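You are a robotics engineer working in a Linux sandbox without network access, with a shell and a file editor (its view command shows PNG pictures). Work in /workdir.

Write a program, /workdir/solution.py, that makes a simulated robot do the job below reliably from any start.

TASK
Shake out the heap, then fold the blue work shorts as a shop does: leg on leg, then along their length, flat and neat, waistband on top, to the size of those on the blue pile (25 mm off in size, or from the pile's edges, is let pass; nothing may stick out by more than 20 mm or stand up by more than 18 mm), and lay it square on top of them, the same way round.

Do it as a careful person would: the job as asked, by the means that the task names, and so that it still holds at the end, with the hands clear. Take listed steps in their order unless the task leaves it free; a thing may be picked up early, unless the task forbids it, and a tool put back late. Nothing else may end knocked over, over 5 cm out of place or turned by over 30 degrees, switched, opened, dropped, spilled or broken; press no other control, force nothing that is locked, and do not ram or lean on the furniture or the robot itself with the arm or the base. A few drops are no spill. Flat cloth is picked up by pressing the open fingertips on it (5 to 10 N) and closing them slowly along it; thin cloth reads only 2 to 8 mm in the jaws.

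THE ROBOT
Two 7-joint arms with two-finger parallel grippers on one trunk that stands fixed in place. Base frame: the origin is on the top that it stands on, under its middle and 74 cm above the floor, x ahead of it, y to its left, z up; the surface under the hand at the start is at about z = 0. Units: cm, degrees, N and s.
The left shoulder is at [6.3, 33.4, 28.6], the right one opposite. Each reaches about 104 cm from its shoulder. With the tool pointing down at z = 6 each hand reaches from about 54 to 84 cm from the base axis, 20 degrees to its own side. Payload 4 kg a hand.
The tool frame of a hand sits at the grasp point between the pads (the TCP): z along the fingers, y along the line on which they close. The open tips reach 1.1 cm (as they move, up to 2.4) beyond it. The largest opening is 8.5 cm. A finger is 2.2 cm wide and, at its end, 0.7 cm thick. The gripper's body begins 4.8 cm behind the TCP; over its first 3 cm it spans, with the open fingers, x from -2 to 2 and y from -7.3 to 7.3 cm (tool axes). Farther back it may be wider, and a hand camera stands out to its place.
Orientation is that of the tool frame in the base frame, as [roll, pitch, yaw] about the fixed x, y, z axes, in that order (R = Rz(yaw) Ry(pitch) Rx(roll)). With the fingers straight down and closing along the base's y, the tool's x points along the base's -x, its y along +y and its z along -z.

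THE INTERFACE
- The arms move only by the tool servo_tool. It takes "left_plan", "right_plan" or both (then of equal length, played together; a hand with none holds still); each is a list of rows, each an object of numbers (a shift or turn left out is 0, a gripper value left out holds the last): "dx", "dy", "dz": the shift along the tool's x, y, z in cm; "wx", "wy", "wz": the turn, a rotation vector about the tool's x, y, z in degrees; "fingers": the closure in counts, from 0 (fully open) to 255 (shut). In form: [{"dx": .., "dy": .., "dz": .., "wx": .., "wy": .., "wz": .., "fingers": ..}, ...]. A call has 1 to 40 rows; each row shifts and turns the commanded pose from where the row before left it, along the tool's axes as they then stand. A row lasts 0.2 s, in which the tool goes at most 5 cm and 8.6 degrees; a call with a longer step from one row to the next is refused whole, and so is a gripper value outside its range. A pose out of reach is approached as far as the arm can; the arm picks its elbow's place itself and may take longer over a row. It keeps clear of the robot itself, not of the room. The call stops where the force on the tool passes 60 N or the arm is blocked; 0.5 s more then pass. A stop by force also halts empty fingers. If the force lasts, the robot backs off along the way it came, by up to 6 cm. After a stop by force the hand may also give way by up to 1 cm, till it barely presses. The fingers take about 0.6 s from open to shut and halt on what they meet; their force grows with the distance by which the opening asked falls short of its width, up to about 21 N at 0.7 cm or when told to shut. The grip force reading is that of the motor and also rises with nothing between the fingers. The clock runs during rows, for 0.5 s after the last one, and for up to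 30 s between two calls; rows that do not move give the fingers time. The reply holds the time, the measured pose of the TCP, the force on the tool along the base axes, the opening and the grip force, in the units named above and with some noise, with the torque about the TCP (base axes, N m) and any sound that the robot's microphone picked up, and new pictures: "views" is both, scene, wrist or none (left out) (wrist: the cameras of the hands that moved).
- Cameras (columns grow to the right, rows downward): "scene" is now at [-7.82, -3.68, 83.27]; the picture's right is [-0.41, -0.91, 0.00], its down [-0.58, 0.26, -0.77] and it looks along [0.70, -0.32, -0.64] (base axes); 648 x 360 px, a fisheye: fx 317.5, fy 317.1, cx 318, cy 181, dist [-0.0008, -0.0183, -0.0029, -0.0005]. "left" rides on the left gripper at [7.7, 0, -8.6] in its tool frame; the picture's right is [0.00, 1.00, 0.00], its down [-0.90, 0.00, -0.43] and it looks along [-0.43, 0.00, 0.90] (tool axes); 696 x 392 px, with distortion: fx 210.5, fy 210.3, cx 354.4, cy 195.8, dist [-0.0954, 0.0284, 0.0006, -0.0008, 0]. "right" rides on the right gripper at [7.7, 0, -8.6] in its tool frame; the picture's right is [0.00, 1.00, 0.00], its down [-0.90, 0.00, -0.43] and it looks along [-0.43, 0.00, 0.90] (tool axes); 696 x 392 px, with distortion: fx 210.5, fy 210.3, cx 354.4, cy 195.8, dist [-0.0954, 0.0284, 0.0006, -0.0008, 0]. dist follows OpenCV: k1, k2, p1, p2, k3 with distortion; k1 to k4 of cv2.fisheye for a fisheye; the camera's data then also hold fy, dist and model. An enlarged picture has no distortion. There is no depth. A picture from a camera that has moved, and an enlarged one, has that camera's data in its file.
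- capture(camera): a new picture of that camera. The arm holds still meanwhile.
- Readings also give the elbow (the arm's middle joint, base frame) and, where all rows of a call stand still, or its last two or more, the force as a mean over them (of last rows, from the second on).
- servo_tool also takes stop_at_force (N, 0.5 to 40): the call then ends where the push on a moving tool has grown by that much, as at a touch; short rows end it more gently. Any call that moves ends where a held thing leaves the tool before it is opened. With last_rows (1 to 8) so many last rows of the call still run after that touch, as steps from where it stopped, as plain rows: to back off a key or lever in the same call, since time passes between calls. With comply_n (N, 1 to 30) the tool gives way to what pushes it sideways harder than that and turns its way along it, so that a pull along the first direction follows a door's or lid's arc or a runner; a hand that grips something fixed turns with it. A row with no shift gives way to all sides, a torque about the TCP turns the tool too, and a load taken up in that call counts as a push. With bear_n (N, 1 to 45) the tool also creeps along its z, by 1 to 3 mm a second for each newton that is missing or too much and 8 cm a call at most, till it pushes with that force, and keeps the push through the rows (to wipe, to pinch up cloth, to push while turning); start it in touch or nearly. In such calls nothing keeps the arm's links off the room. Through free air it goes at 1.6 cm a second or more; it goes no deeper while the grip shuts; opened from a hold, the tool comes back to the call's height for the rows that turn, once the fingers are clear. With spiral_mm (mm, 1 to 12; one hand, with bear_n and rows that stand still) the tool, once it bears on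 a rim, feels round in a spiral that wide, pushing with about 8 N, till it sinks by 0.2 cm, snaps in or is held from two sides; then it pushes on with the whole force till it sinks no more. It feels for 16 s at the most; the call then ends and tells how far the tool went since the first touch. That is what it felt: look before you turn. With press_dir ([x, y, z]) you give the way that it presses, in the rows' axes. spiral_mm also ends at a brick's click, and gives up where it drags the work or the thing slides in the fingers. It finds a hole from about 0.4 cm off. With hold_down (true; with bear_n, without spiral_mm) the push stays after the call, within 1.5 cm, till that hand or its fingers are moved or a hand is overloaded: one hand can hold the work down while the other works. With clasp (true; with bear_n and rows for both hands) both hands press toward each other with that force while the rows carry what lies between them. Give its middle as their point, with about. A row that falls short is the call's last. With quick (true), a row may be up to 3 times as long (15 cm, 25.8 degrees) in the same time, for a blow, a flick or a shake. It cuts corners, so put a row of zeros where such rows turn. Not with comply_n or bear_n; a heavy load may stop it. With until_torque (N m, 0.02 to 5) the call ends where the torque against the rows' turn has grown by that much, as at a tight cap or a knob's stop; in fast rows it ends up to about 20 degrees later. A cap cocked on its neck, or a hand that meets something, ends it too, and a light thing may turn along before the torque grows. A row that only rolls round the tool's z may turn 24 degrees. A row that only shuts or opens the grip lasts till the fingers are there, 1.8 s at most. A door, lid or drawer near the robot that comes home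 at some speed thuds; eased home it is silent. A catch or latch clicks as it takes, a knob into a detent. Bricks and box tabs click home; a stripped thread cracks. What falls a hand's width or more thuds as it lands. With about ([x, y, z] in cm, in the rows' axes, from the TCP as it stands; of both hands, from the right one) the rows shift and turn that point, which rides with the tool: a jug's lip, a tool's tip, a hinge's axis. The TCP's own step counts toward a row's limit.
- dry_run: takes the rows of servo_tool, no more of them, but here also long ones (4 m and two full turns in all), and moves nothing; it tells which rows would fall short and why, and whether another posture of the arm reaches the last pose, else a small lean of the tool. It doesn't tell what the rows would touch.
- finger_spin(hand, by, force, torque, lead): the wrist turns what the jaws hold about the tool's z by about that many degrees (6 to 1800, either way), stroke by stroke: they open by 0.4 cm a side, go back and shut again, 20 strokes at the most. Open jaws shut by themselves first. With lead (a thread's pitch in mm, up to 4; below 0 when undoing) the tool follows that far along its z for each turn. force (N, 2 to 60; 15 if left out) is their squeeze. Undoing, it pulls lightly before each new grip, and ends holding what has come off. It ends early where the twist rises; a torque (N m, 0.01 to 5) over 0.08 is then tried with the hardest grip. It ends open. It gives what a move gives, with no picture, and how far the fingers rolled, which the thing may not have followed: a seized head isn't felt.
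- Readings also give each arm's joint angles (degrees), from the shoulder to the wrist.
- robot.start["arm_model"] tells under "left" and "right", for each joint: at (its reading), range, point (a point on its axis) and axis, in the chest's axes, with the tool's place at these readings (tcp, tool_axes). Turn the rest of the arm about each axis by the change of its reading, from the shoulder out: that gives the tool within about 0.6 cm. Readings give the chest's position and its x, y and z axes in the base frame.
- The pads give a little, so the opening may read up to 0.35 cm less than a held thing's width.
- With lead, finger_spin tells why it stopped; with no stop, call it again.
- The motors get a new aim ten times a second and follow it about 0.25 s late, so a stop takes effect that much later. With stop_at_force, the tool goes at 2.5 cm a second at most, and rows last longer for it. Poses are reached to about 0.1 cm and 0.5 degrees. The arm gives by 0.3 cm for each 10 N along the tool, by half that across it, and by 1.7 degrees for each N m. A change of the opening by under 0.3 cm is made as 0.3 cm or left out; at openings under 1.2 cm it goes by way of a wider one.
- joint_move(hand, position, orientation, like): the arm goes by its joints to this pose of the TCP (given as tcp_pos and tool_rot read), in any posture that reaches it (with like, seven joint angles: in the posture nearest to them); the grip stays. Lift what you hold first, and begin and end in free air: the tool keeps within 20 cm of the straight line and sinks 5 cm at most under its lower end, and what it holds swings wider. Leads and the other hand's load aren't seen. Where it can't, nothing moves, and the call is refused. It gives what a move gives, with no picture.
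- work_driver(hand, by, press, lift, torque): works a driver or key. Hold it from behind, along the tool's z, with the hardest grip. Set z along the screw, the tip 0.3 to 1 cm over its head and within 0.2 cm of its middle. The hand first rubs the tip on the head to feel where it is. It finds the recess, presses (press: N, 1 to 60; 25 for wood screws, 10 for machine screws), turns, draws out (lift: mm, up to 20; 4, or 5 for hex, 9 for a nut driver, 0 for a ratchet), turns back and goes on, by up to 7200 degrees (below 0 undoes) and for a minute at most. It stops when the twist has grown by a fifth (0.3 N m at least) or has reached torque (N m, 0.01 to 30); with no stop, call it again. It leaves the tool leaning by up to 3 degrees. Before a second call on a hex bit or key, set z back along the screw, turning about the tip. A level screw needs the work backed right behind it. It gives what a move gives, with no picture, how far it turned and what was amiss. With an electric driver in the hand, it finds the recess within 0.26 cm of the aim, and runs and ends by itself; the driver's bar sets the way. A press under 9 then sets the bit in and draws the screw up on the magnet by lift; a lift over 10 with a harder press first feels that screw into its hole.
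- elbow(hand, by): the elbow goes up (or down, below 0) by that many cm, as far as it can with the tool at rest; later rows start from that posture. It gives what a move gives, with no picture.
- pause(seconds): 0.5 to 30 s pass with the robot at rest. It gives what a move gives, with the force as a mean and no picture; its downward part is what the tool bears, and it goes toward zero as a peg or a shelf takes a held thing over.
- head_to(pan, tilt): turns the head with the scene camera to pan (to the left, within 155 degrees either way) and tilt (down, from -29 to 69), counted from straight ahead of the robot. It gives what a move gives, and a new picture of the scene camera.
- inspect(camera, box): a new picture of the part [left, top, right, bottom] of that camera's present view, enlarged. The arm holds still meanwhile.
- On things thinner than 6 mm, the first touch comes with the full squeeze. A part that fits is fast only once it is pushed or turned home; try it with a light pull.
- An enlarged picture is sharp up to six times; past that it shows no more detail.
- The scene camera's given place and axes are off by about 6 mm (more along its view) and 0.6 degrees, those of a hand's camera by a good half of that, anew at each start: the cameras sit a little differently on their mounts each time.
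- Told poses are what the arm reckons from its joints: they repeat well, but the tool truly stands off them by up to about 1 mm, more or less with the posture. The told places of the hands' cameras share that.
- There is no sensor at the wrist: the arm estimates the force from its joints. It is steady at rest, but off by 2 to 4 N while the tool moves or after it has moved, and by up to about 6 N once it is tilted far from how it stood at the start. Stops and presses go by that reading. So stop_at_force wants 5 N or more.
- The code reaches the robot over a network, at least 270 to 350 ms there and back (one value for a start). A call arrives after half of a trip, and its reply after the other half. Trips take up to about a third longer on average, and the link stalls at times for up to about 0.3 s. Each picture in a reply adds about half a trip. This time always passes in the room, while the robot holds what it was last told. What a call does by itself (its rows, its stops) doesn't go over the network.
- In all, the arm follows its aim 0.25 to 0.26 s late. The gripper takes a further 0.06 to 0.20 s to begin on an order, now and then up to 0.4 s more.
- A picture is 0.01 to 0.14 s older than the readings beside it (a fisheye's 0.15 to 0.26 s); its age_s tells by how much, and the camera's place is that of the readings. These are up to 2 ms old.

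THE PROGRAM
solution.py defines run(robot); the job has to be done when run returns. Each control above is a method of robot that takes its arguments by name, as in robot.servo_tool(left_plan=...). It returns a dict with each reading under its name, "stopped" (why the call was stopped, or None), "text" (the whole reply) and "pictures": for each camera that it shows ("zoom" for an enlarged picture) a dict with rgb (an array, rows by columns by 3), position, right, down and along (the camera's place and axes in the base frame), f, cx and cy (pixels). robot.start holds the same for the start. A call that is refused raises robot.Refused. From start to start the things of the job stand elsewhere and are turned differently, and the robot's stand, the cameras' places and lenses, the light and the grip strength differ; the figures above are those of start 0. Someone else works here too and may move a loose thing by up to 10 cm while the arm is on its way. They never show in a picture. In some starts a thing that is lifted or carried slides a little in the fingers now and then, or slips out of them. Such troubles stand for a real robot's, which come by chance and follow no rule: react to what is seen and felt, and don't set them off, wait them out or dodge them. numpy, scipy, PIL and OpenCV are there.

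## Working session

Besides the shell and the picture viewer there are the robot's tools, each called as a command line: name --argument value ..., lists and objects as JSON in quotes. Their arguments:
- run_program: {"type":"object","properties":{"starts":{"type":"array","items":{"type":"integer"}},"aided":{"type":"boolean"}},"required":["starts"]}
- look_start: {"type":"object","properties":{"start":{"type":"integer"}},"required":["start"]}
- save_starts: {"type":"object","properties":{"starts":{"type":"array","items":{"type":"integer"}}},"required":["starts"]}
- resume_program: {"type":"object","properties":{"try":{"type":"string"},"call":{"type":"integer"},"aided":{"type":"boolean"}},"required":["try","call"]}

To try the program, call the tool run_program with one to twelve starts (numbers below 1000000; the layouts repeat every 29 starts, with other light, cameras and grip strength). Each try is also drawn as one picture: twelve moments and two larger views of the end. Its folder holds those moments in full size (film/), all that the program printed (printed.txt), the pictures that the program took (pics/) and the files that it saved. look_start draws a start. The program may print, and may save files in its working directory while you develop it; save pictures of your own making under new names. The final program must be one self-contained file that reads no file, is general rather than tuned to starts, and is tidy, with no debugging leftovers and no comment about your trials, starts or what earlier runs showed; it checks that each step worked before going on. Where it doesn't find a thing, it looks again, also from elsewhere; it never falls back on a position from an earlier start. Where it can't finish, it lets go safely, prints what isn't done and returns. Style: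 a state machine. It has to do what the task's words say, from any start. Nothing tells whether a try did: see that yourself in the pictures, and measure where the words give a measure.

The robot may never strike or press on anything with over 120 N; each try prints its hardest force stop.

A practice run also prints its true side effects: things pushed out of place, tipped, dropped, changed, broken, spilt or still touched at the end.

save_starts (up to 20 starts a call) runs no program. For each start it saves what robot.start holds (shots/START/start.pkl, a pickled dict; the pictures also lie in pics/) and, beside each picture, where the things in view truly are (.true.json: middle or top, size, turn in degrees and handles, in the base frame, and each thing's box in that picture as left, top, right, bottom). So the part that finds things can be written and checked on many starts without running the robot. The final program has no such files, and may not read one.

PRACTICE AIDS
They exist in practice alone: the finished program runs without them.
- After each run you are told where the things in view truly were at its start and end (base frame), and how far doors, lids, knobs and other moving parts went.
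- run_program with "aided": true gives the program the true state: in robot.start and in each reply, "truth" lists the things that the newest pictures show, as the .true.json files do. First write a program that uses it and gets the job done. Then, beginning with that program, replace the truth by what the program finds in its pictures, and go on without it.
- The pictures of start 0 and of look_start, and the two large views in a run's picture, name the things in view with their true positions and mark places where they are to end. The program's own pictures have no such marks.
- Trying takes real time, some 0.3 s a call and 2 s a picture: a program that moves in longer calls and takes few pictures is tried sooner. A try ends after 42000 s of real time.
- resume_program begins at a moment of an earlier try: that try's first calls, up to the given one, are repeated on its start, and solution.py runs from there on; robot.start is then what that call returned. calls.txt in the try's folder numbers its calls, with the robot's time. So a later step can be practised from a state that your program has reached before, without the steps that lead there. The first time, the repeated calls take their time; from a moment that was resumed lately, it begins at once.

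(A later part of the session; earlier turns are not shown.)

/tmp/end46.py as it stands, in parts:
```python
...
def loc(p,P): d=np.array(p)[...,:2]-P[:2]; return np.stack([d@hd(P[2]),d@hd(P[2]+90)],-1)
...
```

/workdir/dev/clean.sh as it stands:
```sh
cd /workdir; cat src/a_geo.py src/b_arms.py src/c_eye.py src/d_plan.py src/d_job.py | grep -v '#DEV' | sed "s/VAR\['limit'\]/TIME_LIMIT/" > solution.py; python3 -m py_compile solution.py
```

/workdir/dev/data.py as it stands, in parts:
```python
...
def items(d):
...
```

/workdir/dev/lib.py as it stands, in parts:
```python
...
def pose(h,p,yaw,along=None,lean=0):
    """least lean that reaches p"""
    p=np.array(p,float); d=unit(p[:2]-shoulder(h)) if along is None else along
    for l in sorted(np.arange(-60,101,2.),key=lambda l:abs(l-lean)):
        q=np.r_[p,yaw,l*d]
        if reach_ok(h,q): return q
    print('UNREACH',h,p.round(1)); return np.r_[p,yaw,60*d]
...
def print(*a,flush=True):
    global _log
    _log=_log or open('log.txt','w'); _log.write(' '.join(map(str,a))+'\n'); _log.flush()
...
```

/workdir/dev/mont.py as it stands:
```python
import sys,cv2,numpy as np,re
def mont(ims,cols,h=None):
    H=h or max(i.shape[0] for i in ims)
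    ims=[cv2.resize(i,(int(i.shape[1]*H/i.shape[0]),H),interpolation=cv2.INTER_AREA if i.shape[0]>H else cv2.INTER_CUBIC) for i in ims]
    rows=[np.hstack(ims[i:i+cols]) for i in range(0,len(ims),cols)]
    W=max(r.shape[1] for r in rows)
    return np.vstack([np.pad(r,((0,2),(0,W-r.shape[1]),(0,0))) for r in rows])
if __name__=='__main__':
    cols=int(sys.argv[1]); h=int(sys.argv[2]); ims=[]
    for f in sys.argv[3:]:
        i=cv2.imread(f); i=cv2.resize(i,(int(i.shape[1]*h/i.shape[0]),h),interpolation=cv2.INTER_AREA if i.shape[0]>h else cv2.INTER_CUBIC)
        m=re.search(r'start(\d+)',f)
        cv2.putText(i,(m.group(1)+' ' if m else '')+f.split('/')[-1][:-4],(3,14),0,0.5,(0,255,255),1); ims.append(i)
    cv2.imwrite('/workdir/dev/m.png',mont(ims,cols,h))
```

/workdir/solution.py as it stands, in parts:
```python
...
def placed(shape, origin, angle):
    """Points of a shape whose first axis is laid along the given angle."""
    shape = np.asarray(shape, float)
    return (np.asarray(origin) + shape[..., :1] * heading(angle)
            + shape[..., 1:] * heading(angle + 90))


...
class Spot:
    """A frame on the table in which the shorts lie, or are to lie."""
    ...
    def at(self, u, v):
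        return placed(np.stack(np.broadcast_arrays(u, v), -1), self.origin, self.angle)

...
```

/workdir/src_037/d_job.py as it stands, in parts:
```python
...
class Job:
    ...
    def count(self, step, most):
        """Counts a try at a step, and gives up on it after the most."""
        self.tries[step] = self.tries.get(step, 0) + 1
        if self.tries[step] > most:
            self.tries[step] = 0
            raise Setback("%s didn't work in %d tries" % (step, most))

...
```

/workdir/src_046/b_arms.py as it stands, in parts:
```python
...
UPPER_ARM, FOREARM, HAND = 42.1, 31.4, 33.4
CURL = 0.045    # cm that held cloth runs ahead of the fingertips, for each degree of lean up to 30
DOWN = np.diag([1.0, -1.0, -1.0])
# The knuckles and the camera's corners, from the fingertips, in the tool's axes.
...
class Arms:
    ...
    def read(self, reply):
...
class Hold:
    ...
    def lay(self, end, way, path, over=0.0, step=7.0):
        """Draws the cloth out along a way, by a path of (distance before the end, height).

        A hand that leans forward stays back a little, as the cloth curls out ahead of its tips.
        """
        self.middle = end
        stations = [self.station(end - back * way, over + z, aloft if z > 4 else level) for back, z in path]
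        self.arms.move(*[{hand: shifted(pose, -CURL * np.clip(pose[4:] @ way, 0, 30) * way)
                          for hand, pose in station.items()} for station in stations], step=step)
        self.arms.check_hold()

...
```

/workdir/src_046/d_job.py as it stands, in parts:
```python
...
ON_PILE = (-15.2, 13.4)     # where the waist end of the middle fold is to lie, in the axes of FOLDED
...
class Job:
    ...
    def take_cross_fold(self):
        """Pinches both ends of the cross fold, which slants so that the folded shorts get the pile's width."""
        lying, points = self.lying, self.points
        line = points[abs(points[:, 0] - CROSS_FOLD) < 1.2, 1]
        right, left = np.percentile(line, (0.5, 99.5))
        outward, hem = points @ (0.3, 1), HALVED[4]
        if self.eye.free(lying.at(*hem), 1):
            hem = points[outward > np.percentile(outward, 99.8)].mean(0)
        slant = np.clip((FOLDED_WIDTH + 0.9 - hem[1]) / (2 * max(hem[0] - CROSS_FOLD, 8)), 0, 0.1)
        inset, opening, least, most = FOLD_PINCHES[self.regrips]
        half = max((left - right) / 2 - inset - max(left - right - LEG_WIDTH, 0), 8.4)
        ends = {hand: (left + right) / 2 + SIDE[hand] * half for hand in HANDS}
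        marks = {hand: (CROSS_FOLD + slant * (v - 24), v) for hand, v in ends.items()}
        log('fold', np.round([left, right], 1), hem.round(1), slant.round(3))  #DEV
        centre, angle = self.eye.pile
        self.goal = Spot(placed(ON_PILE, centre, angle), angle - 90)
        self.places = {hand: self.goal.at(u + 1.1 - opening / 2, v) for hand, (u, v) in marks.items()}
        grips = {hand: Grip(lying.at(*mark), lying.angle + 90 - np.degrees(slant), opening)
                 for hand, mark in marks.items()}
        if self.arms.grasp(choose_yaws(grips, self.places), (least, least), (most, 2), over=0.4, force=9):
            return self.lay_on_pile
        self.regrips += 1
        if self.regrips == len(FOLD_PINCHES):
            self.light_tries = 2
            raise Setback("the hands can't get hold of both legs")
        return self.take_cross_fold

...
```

View /workdir/dev/m.png

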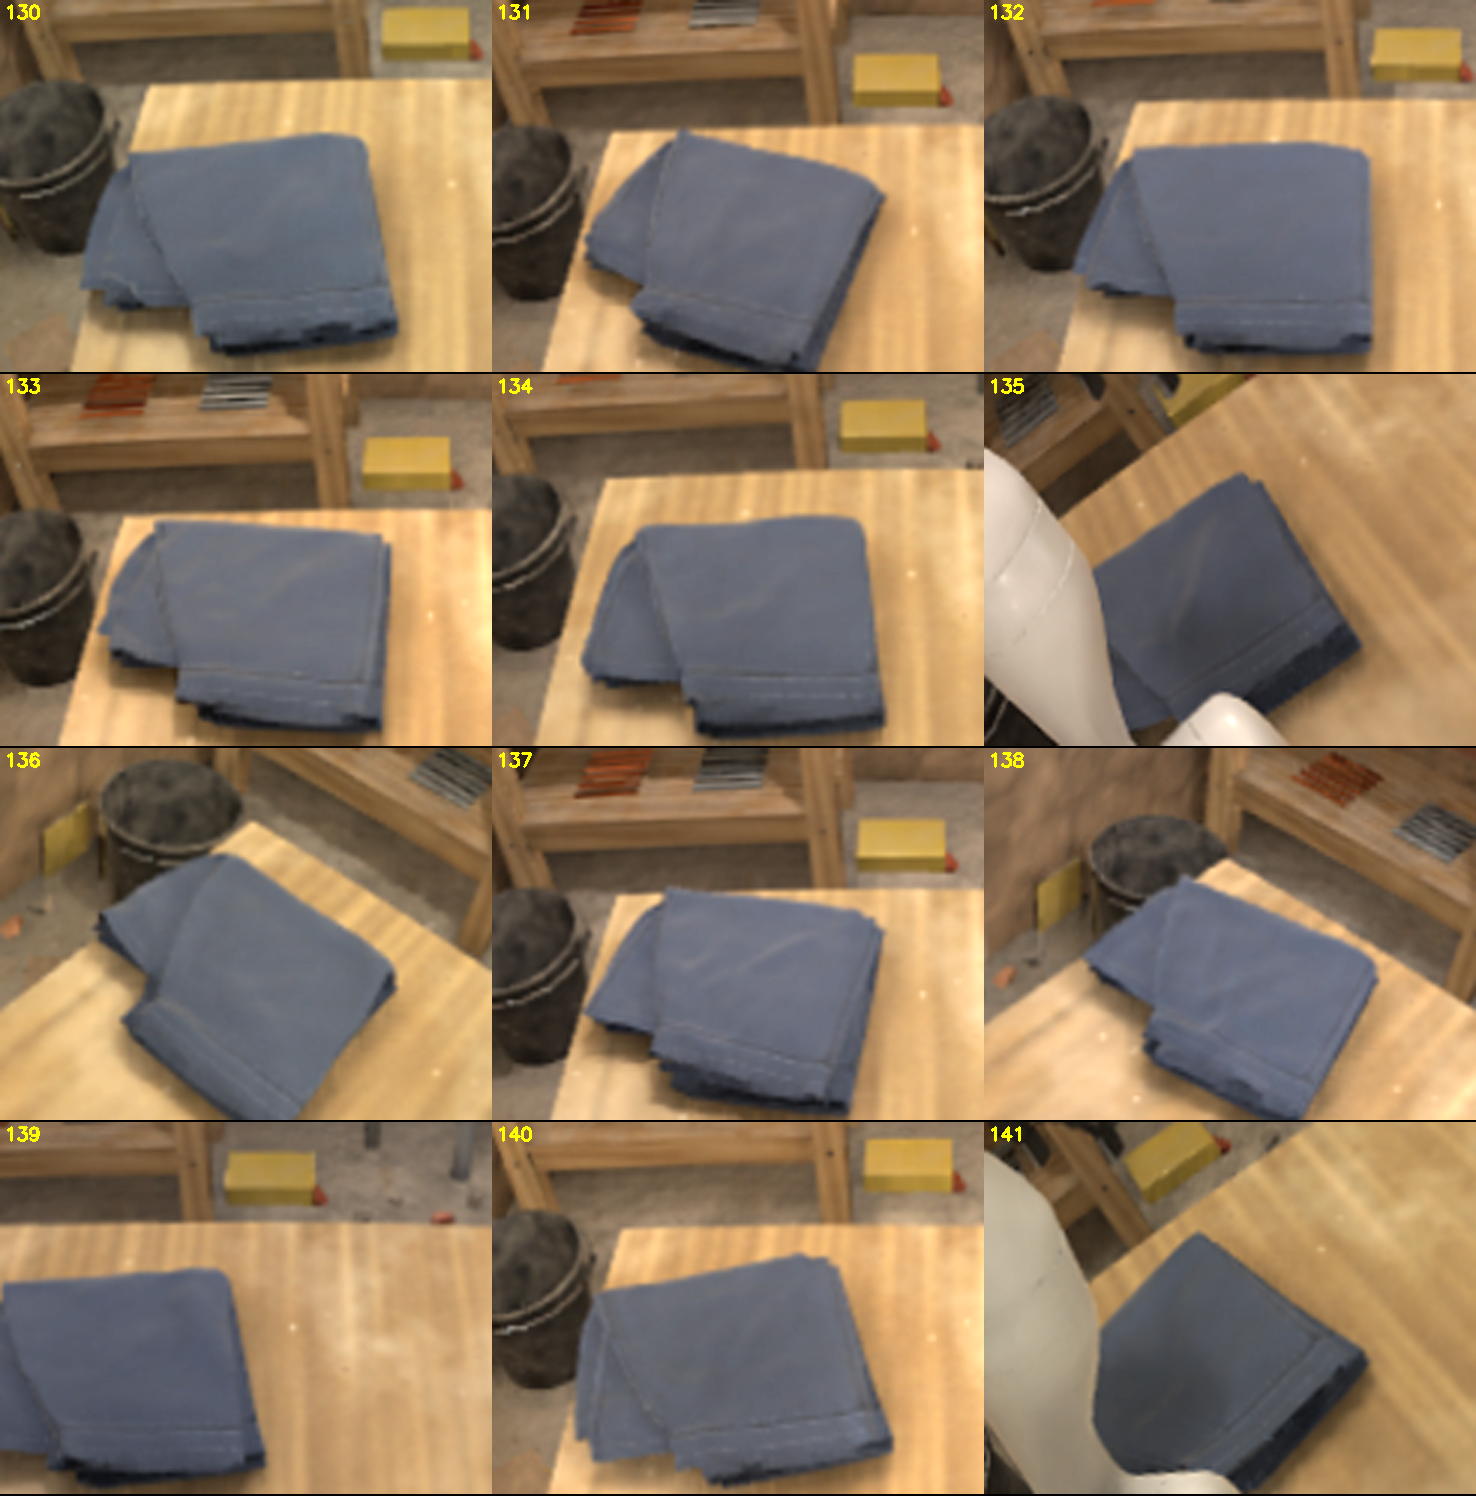

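```bash
cd /workdir && cp solution.py solution_046.bak && python3 - <<'E'
def sub(f,a,b):
    s=open(f).read(); assert s.count(a)==1,(f,a,s.count(a)); open(f,'w').write(s.replace(a,b))
B,J='src/b_arms.py','src/d_job.py'
sub(B,"CURL = 0.045    # cm that held cloth runs ahead of the fingertips, for each degree of lean up to 30\n",
      "CURL = (20, 40), (0, 1.35)      # leans of a hand, and how far held cloth then runs ahead of its tips\n")
sub(B,"-CURL * np.clip(pose[4:] @ way, 0, 30) * way)","-np.interp(pose[4:] @ way, *CURL) * way)")
sub(J,"""        centre, angle = self.eye.pile
        self.goal = Spot(""","""        centre, angle = self.eye.pile
        angle += np.degrees(slant) / 2      # the fold and the waistband share the slant
        self.goal = Spot(""")
E
sh dev/clean.sh && diff solution_046.bak solution.py; cat > /tmp/chk.py <<'E'
import sys; sys.path.insert(0,'/workdir')
from solution import *
for turn in (0,np.degrees(0.08)/2):
    g=Spot(placed(ON_PILE,(0,0),turn),turn-90)
    print(round(turn,1),'waist corner',g.at(0,0).round(1),'fold ends',[g.at(26.5+0.08*(v-24),v).round(1) for v in (0,26.5)])
E
python3 /tmp/chk.py; (timeout 250 python3 dev/mockf.py 19 0 0 > /tmp/f1.txt 2>&1 & timeout 250 python3 dev/mockf.py 12 1 0 > /tmp/f2.txt 2>&1; wait); cut -c1-200 /tmp/f1.txt /tmp/f2.txt; rm -rf src_047; cp -r src src_047; md5sum solution.py
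```

```text
334c334
< CURL = 0.045    # cm that held cloth runs ahead of the fingertips, for each degree of lean up to 30
---
> CURL = (20, 40), (0, 1.35)      # leans of a hand, and how far held cloth then runs ahead of its tips
770c770
<         self.arms.move(*[{hand: shifted(pose, -CURL * np.clip(pose[4:] @ way, 0, 30) * way)
---
>         self.arms.move(*[{hand: shifted(pose, -np.interp(pose[4:] @ way, *CURL) * way)
1621a1622
>         angle += np.degrees(slant) / 2      # the fold and the waistband share the slant
0 waist corner [-15.2  13.4] fold ends [array([-15.2, -11.2]), array([ 11.3, -13.3])]
2.3 waist corner [-15.7  12.8] fold ends [array([-14.7, -11.8]), array([ 11.8, -12.8])]
The shorts lie folded on the pile.
19 0 324 look_round take_heap shake_out take_tail lay_pair take_apex lay_pair hang_afresh shake_out take_tail lay_pair take_apex lay_pair check_pair lay_open close_gap take_middle lay_halved check_hal
{'left': 8.5, 'right': 3.5} {'left': array([40., 56., 28.]), 'right': array([ 40., -56.,  28.])}
The shorts lie folded on the pile.
12 1 657 look_round take_heap shake_out take_tail shake_out take_tail lay_pair take_apex lay_pair hang_afresh shake_out take_tail shake_out take_tail lay_pair take_apex lay_pair check_pair lay_open cl
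{'left': 3.5, 'right': 8.5} {'left': array([40., 56., 28.]), 'right': array([ 40., -56.,  28.])}
5c0b8ed6297cf77533b3473670a1d17c  solution.py
```

run_program --starts '[145,147,148,150,152,154,157,158,164,165,170,172]'

```text
start 145: the program ran to its end; ended at 360 s after 91 calls; force stops 0; side effects: none; picture: runs/047_start145/film.png
truly, at the start (base frame, cm): blue work shorts middle [46.5, -47.0, 3.2], its own corners (two of the hem, then the upper outer ends) [[45.5, -40.8, 0.1], [39.6, -50.2, 0.1], [36.8, -49.9, 2.6], [42.6, -37.7, 0.5]], the middle of its top edge [40.1, -52.7, 4.5], 19% lying open; folded blue work shorts middle [67.9, -14.3, 2.4], turned 57.0 degrees; folded blue work shorts middle [69.0, -15.6, 0.8], turned 54.0 degrees
truly, at the end (base frame, cm): blue work shorts middle [67.6, -16.7, 4.1], its own corners (two of the hem, then the upper outer ends) [[71.5, -3.2, 3.6], [70.0, 1.1, 3.6], [57.8, -5.1, 3.3], [59.3, -4.8, 4.1]], the middle of its top edge [48.3, -20.2, 4.5], 31% lying open
The shorts lie folded on the pile.

start 147: the program ran to its end; ended at 547 s after 153 calls; force stops 0; side effects: none; picture: runs/047_start147/film.png
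truly, at the start (base frame, cm): blue work shorts middle [60.0, -19.2, 3.2], its own corners (two of the hem, then the upper outer ends) [[54.3, -16.6, 0.1], [58.9, -26.7, 0.1], [57.1, -28.9, 2.6], [50.1, -17.3, 0.5]], the middle of its top edge [61.2, -27.7, 4.5], 19% lying open; folded blue work shorts middle [57.2, 22.9, 2.4], turned 102.0 degrees; folded blue work shorts middle [58.9, 22.6, 0.8], turned 100.0 degrees
truly, at the end (base frame, cm): blue work shorts middle [58.9, 21.4, 4.1], its own corners (two of the hem, then the upper outer ends) [[47.5, 36.0, 3.9], [50.1, 38.1, 3.9], [43.9, 23.5, 4.4], [45.2, 23.4, 3.4]], the middle of its top edge [47.2, 6.4, 3.4], 32% lying open
The shorts lie folded on the pile.

start 148: the program ran to its end; ended at 420 s after 113 calls; force stops 0; side effects: none; picture: runs/047_start148/film.png
truly, at the start (base frame, cm): blue work shorts middle [61.5, -17.7, 3.2], its own corners (two of the hem, then the upper outer ends) [[55.7, -15.4, 0.1], [61.0, -25.2, 0.1], [59.3, -27.5, 2.6], [51.5, -16.5, 0.5]], the middle of its top edge [63.4, -26.1, 4.5], 20% lying open; folded blue work shorts middle [61.6, 25.4, 2.4], turned 93.0 degrees; folded blue work shorts middle [63.5, 25.6, 0.8], turned 90.0 degrees
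truly, at the end (base frame, cm): blue work shorts middle [63.0, 23.5, 4.1], its own corners (two of the hem, then the upper outer ends) [[53.4, 38.6, 3.7], [56.4, 41.1, 3.8], [48.7, 29.1, 4.0], [49.5, 27.4, 3.3]], the middle of its top edge [49.2, 10.1, 4.2], 32% lying open
The shorts lie folded on the pile.

start 150: the program ran to its end; ended at 371 s after 99 calls; force stops 0; side effects: none; picture: runs/047_start150/film.png
truly, at the start (base frame, cm): blue work shorts middle [69.7, -20.3, 3.2], its own corners (two of the hem, then the upper outer ends) [[65.5, -15.7, 0.1], [65.7, -26.8, 0.1], [63.2, -28.1, 2.6], [61.3, -14.7, 0.5]], the middle of its top edge [67.5, -28.7, 4.5], 20% lying open; folded blue work shorts middle [62.6, 22.6, 2.4], turned 81.0 degrees; folded blue work shorts middle [64.2, 21.6, 0.8], turned 78.0 degrees
truly, at the end (base frame, cm): blue work shorts middle [63.4, 19.9, 4.1], its own corners (two of the hem, then the upper outer ends) [[61.2, 37.7, 3.4], [58.7, 38.9, 3.9], [48.9, 24.9, 4.2], [51.2, 27.1, 3.8]], the middle of its top edge [47.5, 8.7, 5.1], 32% lying open
The shorts lie folded on the pile.

start 152: the program ran to its end; ended at 339 s after 87 calls; force stops 0; side effects: none; picture: runs/047_start152/film.png
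truly, at the start (base frame, cm): blue work shorts middle [70.1, -16.7, 3.2], its own corners (two of the hem, then the upper outer ends) [[65.7, -12.3, 0.1], [66.5, -23.4, 0.1], [64.0, -24.8, 2.6], [61.5, -11.5, 0.5]], the middle of its top edge [68.3, -25.2, 4.5], 19% lying open; folded blue work shorts middle [55.9, 19.2, 2.4], turned 93.0 degrees; folded blue work shorts middle [57.8, 19.3, 0.8], turned 91.0 degrees
truly, at the end (base frame, cm): blue work shorts middle [57.8, 17.7, 4.1], its own corners (two of the hem, then the upper outer ends) [[51.6, 35.2, 2.7], [50.2, 30.9, 5.0], [42.2, 20.9, 3.9], [43.2, 22.5, 4.1]], the middle of its top edge [43.8, 4.4, 4.1], 33% lying open
The shorts lie folded on the pile.

start 154: the program ran to its end; ended at 806 s after 242 calls; force stops 0; side effects: none; picture: runs/047_start154/film.png
truly, at the start (base frame, cm): blue work shorts middle [47.7, -53.5, 3.2], its own corners (two of the hem, then the upper outer ends) [[46.8, -47.3, 0.1], [40.9, -56.7, 0.1], [38.1, -56.4, 2.6], [43.8, -44.2, 0.5]], the middle of its top edge [41.4, -59.2, 4.5], 20% lying open; folded blue work shorts middle [72.6, -23.1, 2.4], turned 44.0 degrees; folded blue work shorts middle [74.1, -24.4, 0.8], turned 42.0 degrees
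truly, at the end (base frame, cm): blue work shorts middle [72.1, -26.1, 4.1], its own corners (two of the hem, then the upper outer ends) [[81.0, -8.7, 3.7], [78.2, -8.6, 4.4], [65.4, -12.9, 3.4], [67.5, -12.0, 4.1]], the middle of its top edge [53.4, -23.8, 4.4], 32% lying open
The shorts lie folded on the pile.

start 157: the program ran to its end; ended at 602 s after 172 calls; force stops 0; side effects: none; picture: runs/047_start157/film.png
truly, at the start (base frame, cm): blue work shorts middle [38.2, -41.3, 3.2], its own corners (two of the hem, then the upper outer ends) [[36.8, -35.2, 0.1], [31.6, -45.0, 0.1], [28.8, -44.9, 2.6], [33.7, -32.3, 0.5]], the middle of its top edge [32.2, -47.5, 4.5], 20% lying open; folded blue work shorts middle [61.8, -6.7, 2.4], turned 43.0 degrees; folded blue work shorts middle [63.1, -8.2, 0.8], turned 40.0 degrees
truly, at the end (base frame, cm): blue work shorts middle [61.5, -9.7, 4.1], its own corners (two of the hem, then the upper outer ends) [[70.0, 4.2, 3.3], [69.1, 8.0, 4.0], [55.6, 4.5, 3.7], [57.3, 4.2, 4.9]], the middle of its top edge [42.3, -7.2, 4.3], 31% lying open
Setback: the right hand doesn't hold the cloth
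The shorts lie folded on the pile.

start 158: the program ran to its end; ended at 629 s after 175 calls; force stops 0; side effects: none; picture: runs/047_start158/film.png
truly, at the start (base frame, cm): blue work shorts middle [53.5, -19.4, 3.2], its own corners (two of the hem, then the upper outer ends) [[49.5, -14.6, 0.1], [49.3, -25.8, 0.1], [46.7, -27.0, 2.6], [45.4, -13.5, 0.5]], the middle of its top edge [51.0, -27.7, 4.5], 19% lying open; folded blue work shorts middle [46.0, 19.9, 2.4], turned 86.0 degrees; folded blue work shorts middle [48.0, 19.5, 0.8], turned 84.0 degrees
truly, at the end (base frame, cm): blue work shorts middle [46.8, 16.6, 4.2], its own corners (two of the hem, then the upper outer ends) [[39.4, 34.0, 3.2], [40.9, 30.3, 3.4], [34.1, 22.6, 5.0], [32.1, 22.0, 3.7]], the middle of its top edge [32.7, 4.3, 3.8], 31% lying open
Setback: the right hand doesn't hold the cloth
Setback: the left hand doesn't hold the cloth
Setback: the left hand doesn't hold the cloth
The shorts lie folded on the pile.

start 164: the program ran to its end; ended at 617 s after 182 calls; force stops 0; side effects: none; picture: runs/047_start164/film.png
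truly, at the start (base frame, cm): blue work shorts middle [63.7, 39.5, 3.2], its own corners (two of the hem, then the upper outer ends) [[57.6, 38.1, 0.1], [67.5, 33.0, 0.1], [67.4, 30.1, 2.6], [54.7, 34.9, 0.5]], the middle of its top edge [69.9, 33.6, 4.5], 20% lying open; folded blue work shorts middle [28.7, 59.5, 2.4], turned 135.0 degrees; folded blue work shorts middle [30.0, 61.0, 0.8], turned 132.0 degrees
truly, at the end (base frame, cm): blue work shorts middle [31.1, 59.6, 4.1], its own corners (two of the hem, then the upper outer ends) [[14.1, 68.7, 2.9], [13.5, 65.4, 4.0], [17.8, 52.0, 3.4], [16.8, 53.6, 4.0]], the middle of its top edge [30.5, 40.0, 4.4], 32% lying open; folded blue work shorts middle [28.7, 59.6, 2.4], turned 135.0 degrees; folded blue work shorts middle [30.0, 61.0, 0.8], turned 132.0 degrees
The shorts lie folded on the pile.

start 165: the program ran to its end; ended at 695 s after 198 calls; force stops 0; side effects: none; picture: runs/047_start165/film.png
truly, at the start (base frame, cm): blue work shorts middle [33.4, -51.7, 3.2], its own corners (two of the hem, then the upper outer ends) [[32.0, -45.6, 0.1], [26.8, -55.5, 0.1], [24.0, -55.4, 2.6], [28.8, -42.7, 0.5]], the middle of its top edge [27.4, -57.9, 4.5], 19% lying open; folded blue work shorts middle [58.6, -15.7, 2.4], turned 47.0 degrees; folded blue work shorts middle [60.2, -16.8, 0.8], turned 44.0 degrees
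truly, at the end (base frame, cm): blue work shorts middle [59.1, -18.5, 4.1], its own corners (two of the hem, then the upper outer ends) [[67.7, -3.2, 3.8], [66.1, -1.2, 4.7], [50.4, -5.4, 3.5], [52.6, -5.0, 4.3]], the middle of its top edge [39.1, -17.1, 4.6], 32% lying open
Setback: the right hand doesn't hold the cloth
Setback: the right hand doesn't hold the cloth
The shorts lie folded on the pile.

start 170: the program ran to its end; ended at 399 s after 112 calls; force stops 0; side effects: none; picture: runs/047_start170/film.png
truly, at the start (base frame, cm): blue work shorts middle [61.3, 30.6, 3.2], its own corners (two of the hem, then the upper outer ends) [[55.2, 31.4, 0.1], [62.6, 23.1, 0.1], [61.5, 20.5, 2.6], [51.3, 29.4, 0.5]], the middle of its top edge [65.1, 22.9, 4.5], 20% lying open; folded blue work shorts middle [28.9, 52.7, 2.4], turned 150.0 degrees; folded blue work shorts middle [30.5, 53.8, 0.8], turned 147.0 degrees
truly, at the end (base frame, cm): blue work shorts middle [30.5, 52.1, 4.1], its own corners (two of the hem, then the upper outer ends) [[12.9, 56.1, 3.1], [12.9, 51.5, 3.2], [19.3, 41.7, 4.0], [18.3, 43.3, 4.4]], the middle of its top edge [34.7, 32.8, 5.0], 33% lying open; folded blue work shorts middle [28.9, 52.7, 2.4], turned 150.0 degrees; folded blue work shorts middle [30.5, 53.8, 0.8], turned 147.0 degrees
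The shorts lie folded on the pile.

start 172: the program ran to its end; ended at 439 s after 118 calls; force stops 0; side effects: none; picture: runs/047_start172/film.png
truly, at the start (base frame, cm): blue work shorts middle [66.6, -19.9, 3.2], its own corners (two of the hem, then the upper outer ends) [[63.7, -14.3, 0.1], [61.2, -25.2, 0.1], [58.4, -25.9, 2.6], [59.8, -12.4, 0.5]], the middle of its top edge [62.5, -27.4, 4.5], 19% lying open; folded blue work shorts middle [58.8, 22.0, 2.4], turned 80.0 degrees; folded blue work shorts middle [60.3, 20.9, 0.8], turned 77.0 degrees
truly, at the end (base frame, cm): blue work shorts middle [59.4, 19.9, 4.1], its own corners (two of the hem, then the upper outer ends) [[55.5, 36.8, 3.4], [53.0, 36.5, 3.9], [46.2, 26.5, 3.4], [47.8, 29.1, 4.2]], the middle of its top edge [42.7, 11.2, 4.7], 32% lying open
The shorts lie folded on the pile.
```

```bash
cd /workdir && md5sum solution.py runs/047_start145/solution.py && cat > /tmp/end47.py <<'E'
import numpy as np
from end46 import hd,loc
D={145:((67.9,-14.3,57),[[71.5,-3.2,3.6],[70.0,1.1,3.6],[57.8,-5.1,3.3],[59.3,-4.8,4.1],[48.3,-20.2,4.5]]),
147:((57.2,22.9,102),[[47.5,36.0,3.9],[50.1,38.1,3.9],[43.9,23.5,4.4],[45.2,23.4,3.4],[47.2,6.4,3.4]]),
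148:((61.6,25.4,93),[[53.4,38.6,3.7],[56.4,41.1,3.8],[48.7,29.1,4.0],[49.5,27.4,3.3],[49.2,10.1,4.2]]),
150:((62.6,22.6,81),[[61.2,37.7,3.4],[58.7,38.9,3.9],[48.9,24.9,4.2],[51.2,27.1,3.8],[47.5,8.7,5.1]]),
152:((55.9,19.2,93),[[51.6,35.2,2.7],[50.2,30.9,5.0],[42.2,20.9,3.9],[43.2,22.5,4.1],[43.8,4.4,4.1]]),
154:((72.6,-23.1,44),[[81.0,-8.7,3.7],[78.2,-8.6,4.4],[65.4,-12.9,3.4],[67.5,-12.0,4.1],[53.4,-23.8,4.4]]),
157:((61.8,-6.7,43),[[70.0,4.2,3.3],[69.1,8.0,4.0],[55.6,4.5,3.7],[57.3,4.2,4.9],[42.3,-7.2,4.3]]),
158:((46.0,19.9,86),[[39.4,34.0,3.2],[40.9,30.3,3.4],[34.1,22.6,5.0],[32.1,22.0,3.7],[32.7,4.3,3.8]]),
164:((28.7,59.6,135),[[14.1,68.7,2.9],[13.5,65.4,4.0],[17.8,52.0,3.4],[16.8,53.6,4.0],[30.5,40.0,4.4]]),
165:((58.6,-15.7,47),[[67.7,-3.2,3.8],[66.1,-1.2,4.7],[50.4,-5.4,3.5],[52.6,-5.0,4.3],[39.1,-17.1,4.6]]),
170:((28.9,52.7,150),[[12.9,56.1,3.1],[12.9,51.5,3.2],[19.3,41.7,4.0],[18.3,43.3,4.4],[34.7,32.8,5.0]]),
172:((58.8,22.0,80),[[55.5,36.8,3.4],[53.0,36.5,3.9],[46.2,26.5,3.4],[47.8,29.1,4.2],[42.7,11.2,4.7]])}
if __name__=='__main__':
    for s,(P,q) in D.items(): print(s,'H H W W neck',loc(q,P).round(1).tolist(),'z',[x[2] for x in q])
E
python3 /tmp/end47.py; sed 's/end46/end47/; s/046_/047_/' /tmp/v46.py > /tmp/v47.py; python3 /tmp/v47.py
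```

```text
5c0b8ed6297cf77533b3473670a1d17c  solution.py
5c0b8ed6297cf77533b3473670a1d17c  runs/047_start145/solution.py
145 H H W W neck [[11.3, 3.0], [14.1, 6.6], [2.2, 13.5], [3.3, 12.4], [-15.6, 13.2]] z [3.6, 3.6, 3.3, 4.1, 4.5]
147 H H W W neck [[14.8, 6.8], [16.3, 3.8], [3.4, 12.9], [3.0, 11.6], [-14.1, 13.2]] z [3.9, 3.9, 4.4, 3.4, 3.4]
148 H H W W neck [[13.6, 7.5], [16.0, 4.4], [4.4, 12.7], [2.6, 12.0], [-14.6, 13.2]] z [3.7, 3.8, 4.0, 3.3, 4.2]
150 H H W W neck [[14.7, 3.7], [15.5, 6.4], [0.1, 13.9], [2.7, 12.0], [-16.1, 12.7]] z [3.4, 3.9, 4.2, 3.8, 5.1]
152 H H W W neck [[16.2, 3.5], [12.0, 5.1], [2.4, 13.6], [4.0, 12.5], [-14.1, 12.9]] z [2.7, 5.0, 3.9, 4.1, 4.1]
154 H H W W neck [[16.0, 4.5], [14.1, 6.5], [1.9, 12.3], [4.0, 11.5], [-14.3, 12.8]] z [3.7, 4.4, 3.4, 4.1, 4.4]
157 H H W W neck [[13.4, 2.4], [15.4, 5.8], [3.1, 12.4], [4.1, 11.0], [-14.6, 12.9]] z [3.3, 4.0, 3.7, 4.9, 4.3]
158 H H W W neck [[13.6, 7.6], [10.0, 5.8], [1.9, 12.1], [1.1, 14.0], [-16.5, 12.2]] z [3.2, 3.4, 5.0, 3.7, 3.8]
164 H H W W neck [[16.8, 3.9], [14.8, 6.6], [2.3, 13.1], [4.2, 12.7], [-15.1, 12.6]] z [2.9, 4.0, 3.4, 4.0, 4.4]
165 H H W W neck [[15.3, 1.9], [15.7, 4.4], [1.9, 13.0], [3.7, 11.7], [-14.3, 13.3]] z [3.8, 4.7, 3.5, 4.3, 4.6]
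170 H H W W neck [[15.6, 5.1], [13.3, 9.0], [2.8, 14.3], [4.5, 13.4], [-15.0, 14.3]] z [3.1, 3.2, 4.0, 4.4, 5.0]
172 H H W W neck [[14.0, 5.8], [13.3, 8.2], [2.2, 13.2], [5.1, 12.1], [-13.4, 14.0]] z [3.4, 3.9, 3.4, 4.2, 4.7]
145 outline of the stack: x -16.8..14.6 y -14.8..12.5
147 outline of the stack: x -15.4..16.5 y -14.1..13.4
148 outline of the stack: x -16.4..15.8 y -14.1..13.9
150 outline of the stack: x -17.1..15.4 y -14.4..13.4
152 outline of the stack: x -15.2..16.3 y -14.4..13.4
154 outline of the stack: x -16.9..15.3 y -14.5..13.2
157 outline of the stack: x -15.7..14.5 y -14.7..12.4
158 outline of the stack: x -16.9..14.3 y -13.9..13.9
164 outline of the stack: x -15.5..16.6 y -14.6..13.0
165 outline of the stack: x -15.7..16.1 y -15.0..13.3
170 outline of the stack: x -15.1..15.7 y -14.2..14.3
172 outline of the stack: x -15.1..15.4 y -14.0..13.6
```

View /workdir/dev/m.png

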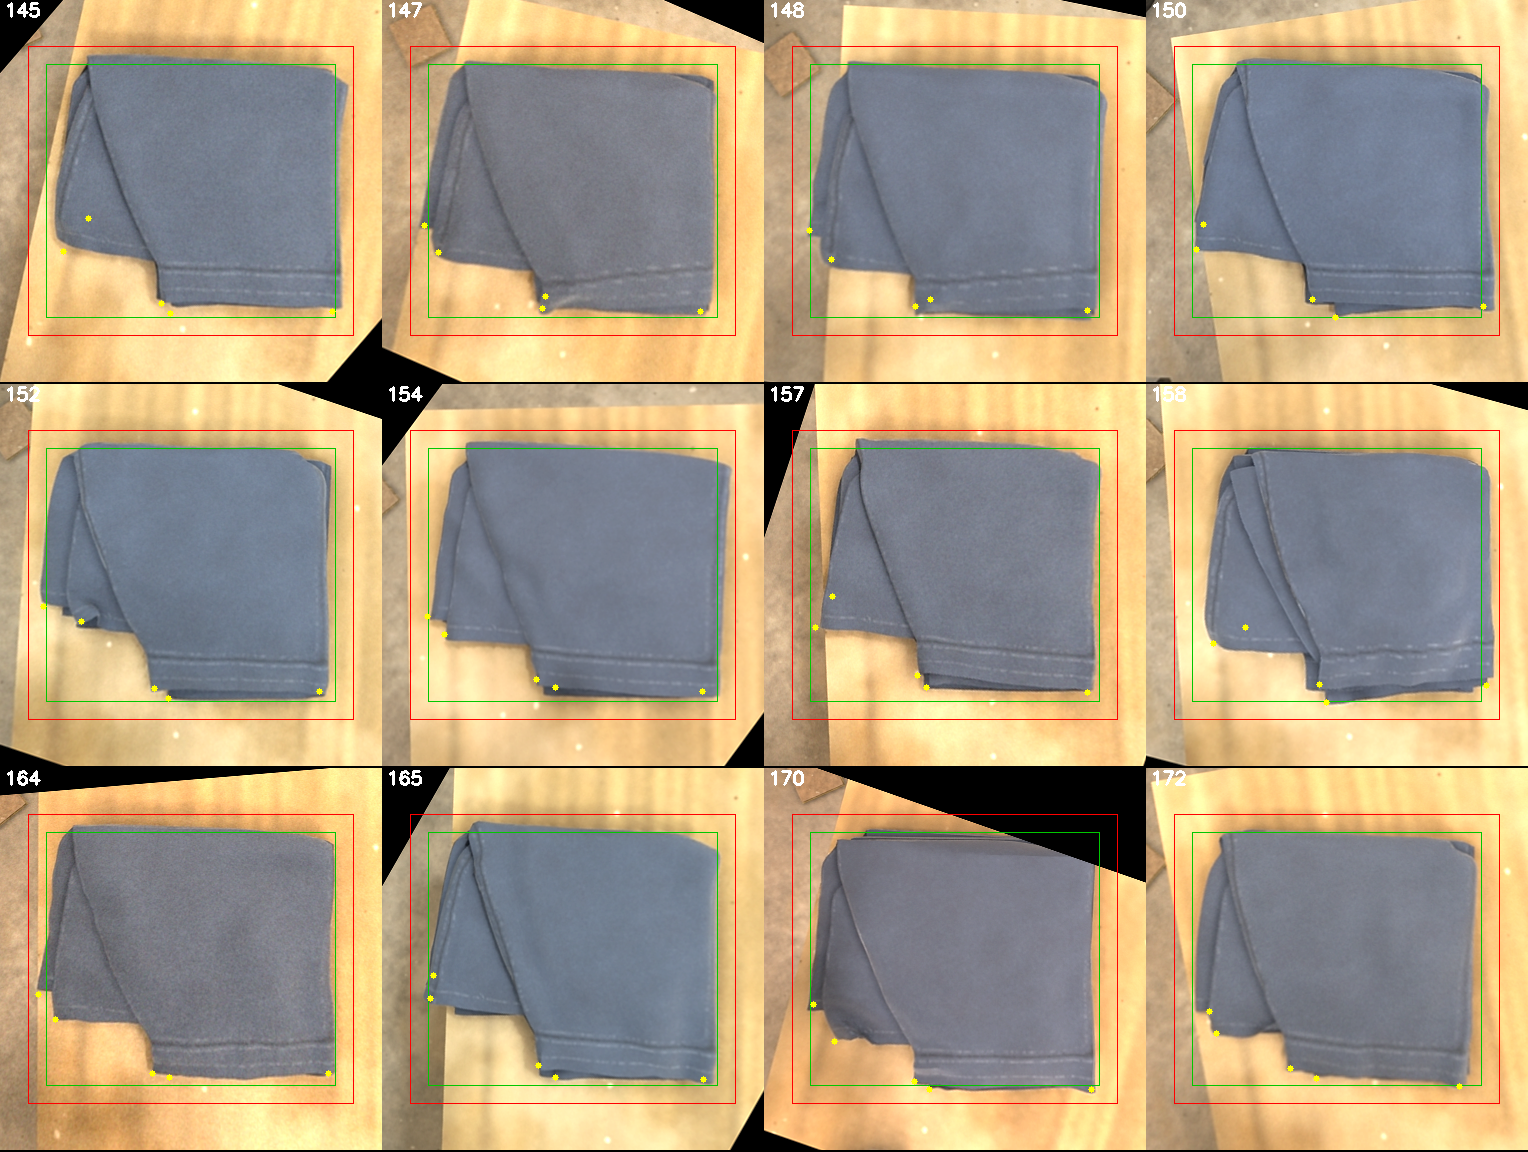

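```bash
cd /workdir; md5sum solution.py; wc solution.py; ls runs | tail -14; for s in 157 158 165 154; do echo "=== $s"; cat runs/047_start$s/printed.txt | tail -20; ls runs/047_start$s; done; cat /tmp/zs.py
```

```text
5c0b8ed6297cf77533b3473670a1d17c  solution.py
 1753 10193 83619 solution.py
046_start140
046_start141
047_start145
047_start147
047_start148
047_start150
047_start152
047_start154
047_start157
047_start158
047_start164
047_start165
047_start170
047_start172
=== 157
Setback: the right hand doesn't hold the cloth
The shorts lie folded on the pile.
calls.txt
film
film.png
pics
printed.txt
solution.py
=== 158
Setback: the right hand doesn't hold the cloth
Setback: the left hand doesn't hold the cloth
Setback: the left hand doesn't hold the cloth
The shorts lie folded on the pile.
calls.txt
film
film.png
pics
printed.txt
solution.py
=== 165
Setback: the right hand doesn't hold the cloth
Setback: the right hand doesn't hold the cloth
The shorts lie folded on the pile.
calls.txt
film
film.png
pics
printed.txt
solution.py
=== 154
The shorts lie folded on the pile.
calls.txt
film
film.png
pics
printed.txt
solution.py
import sys,glob; sys.path[:0]=['/workdir/dev']
import cam,cv2,numpy as np
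from mont import mont
s=sys.argv[1]; h=int(sys.argv[2]); cols=int(sys.argv[3]); a=int(sys.argv[4]); b=int(sys.argv[5]); ims=[]
for f in sorted(glob.glob(f'runs/046_start{s}/pics/*_zoom.png'))[a:b]:
    p=cam.load(f); H,W=p['rgb'].shape[:2]; c=cam.onz(p,[[W/2,H/2]],0)[0]
    im=cam.topdown(p,c[0]-38,c[0]+38,c[1]-38,c[1]+38,76/h,0.5)[:h,:h,::-1].copy()
    im=np.clip(im*(130/np.median(im[im>5])),0,255).astype('u1')
    cv2.putText(im,s+' '+f.split('/')[-1][:3],(3,14),0,0.5,(0,255,255),1); ims.append(im)
cv2.imwrite('dev/m.png',mont(ims,cols)); print(len(ims))
```

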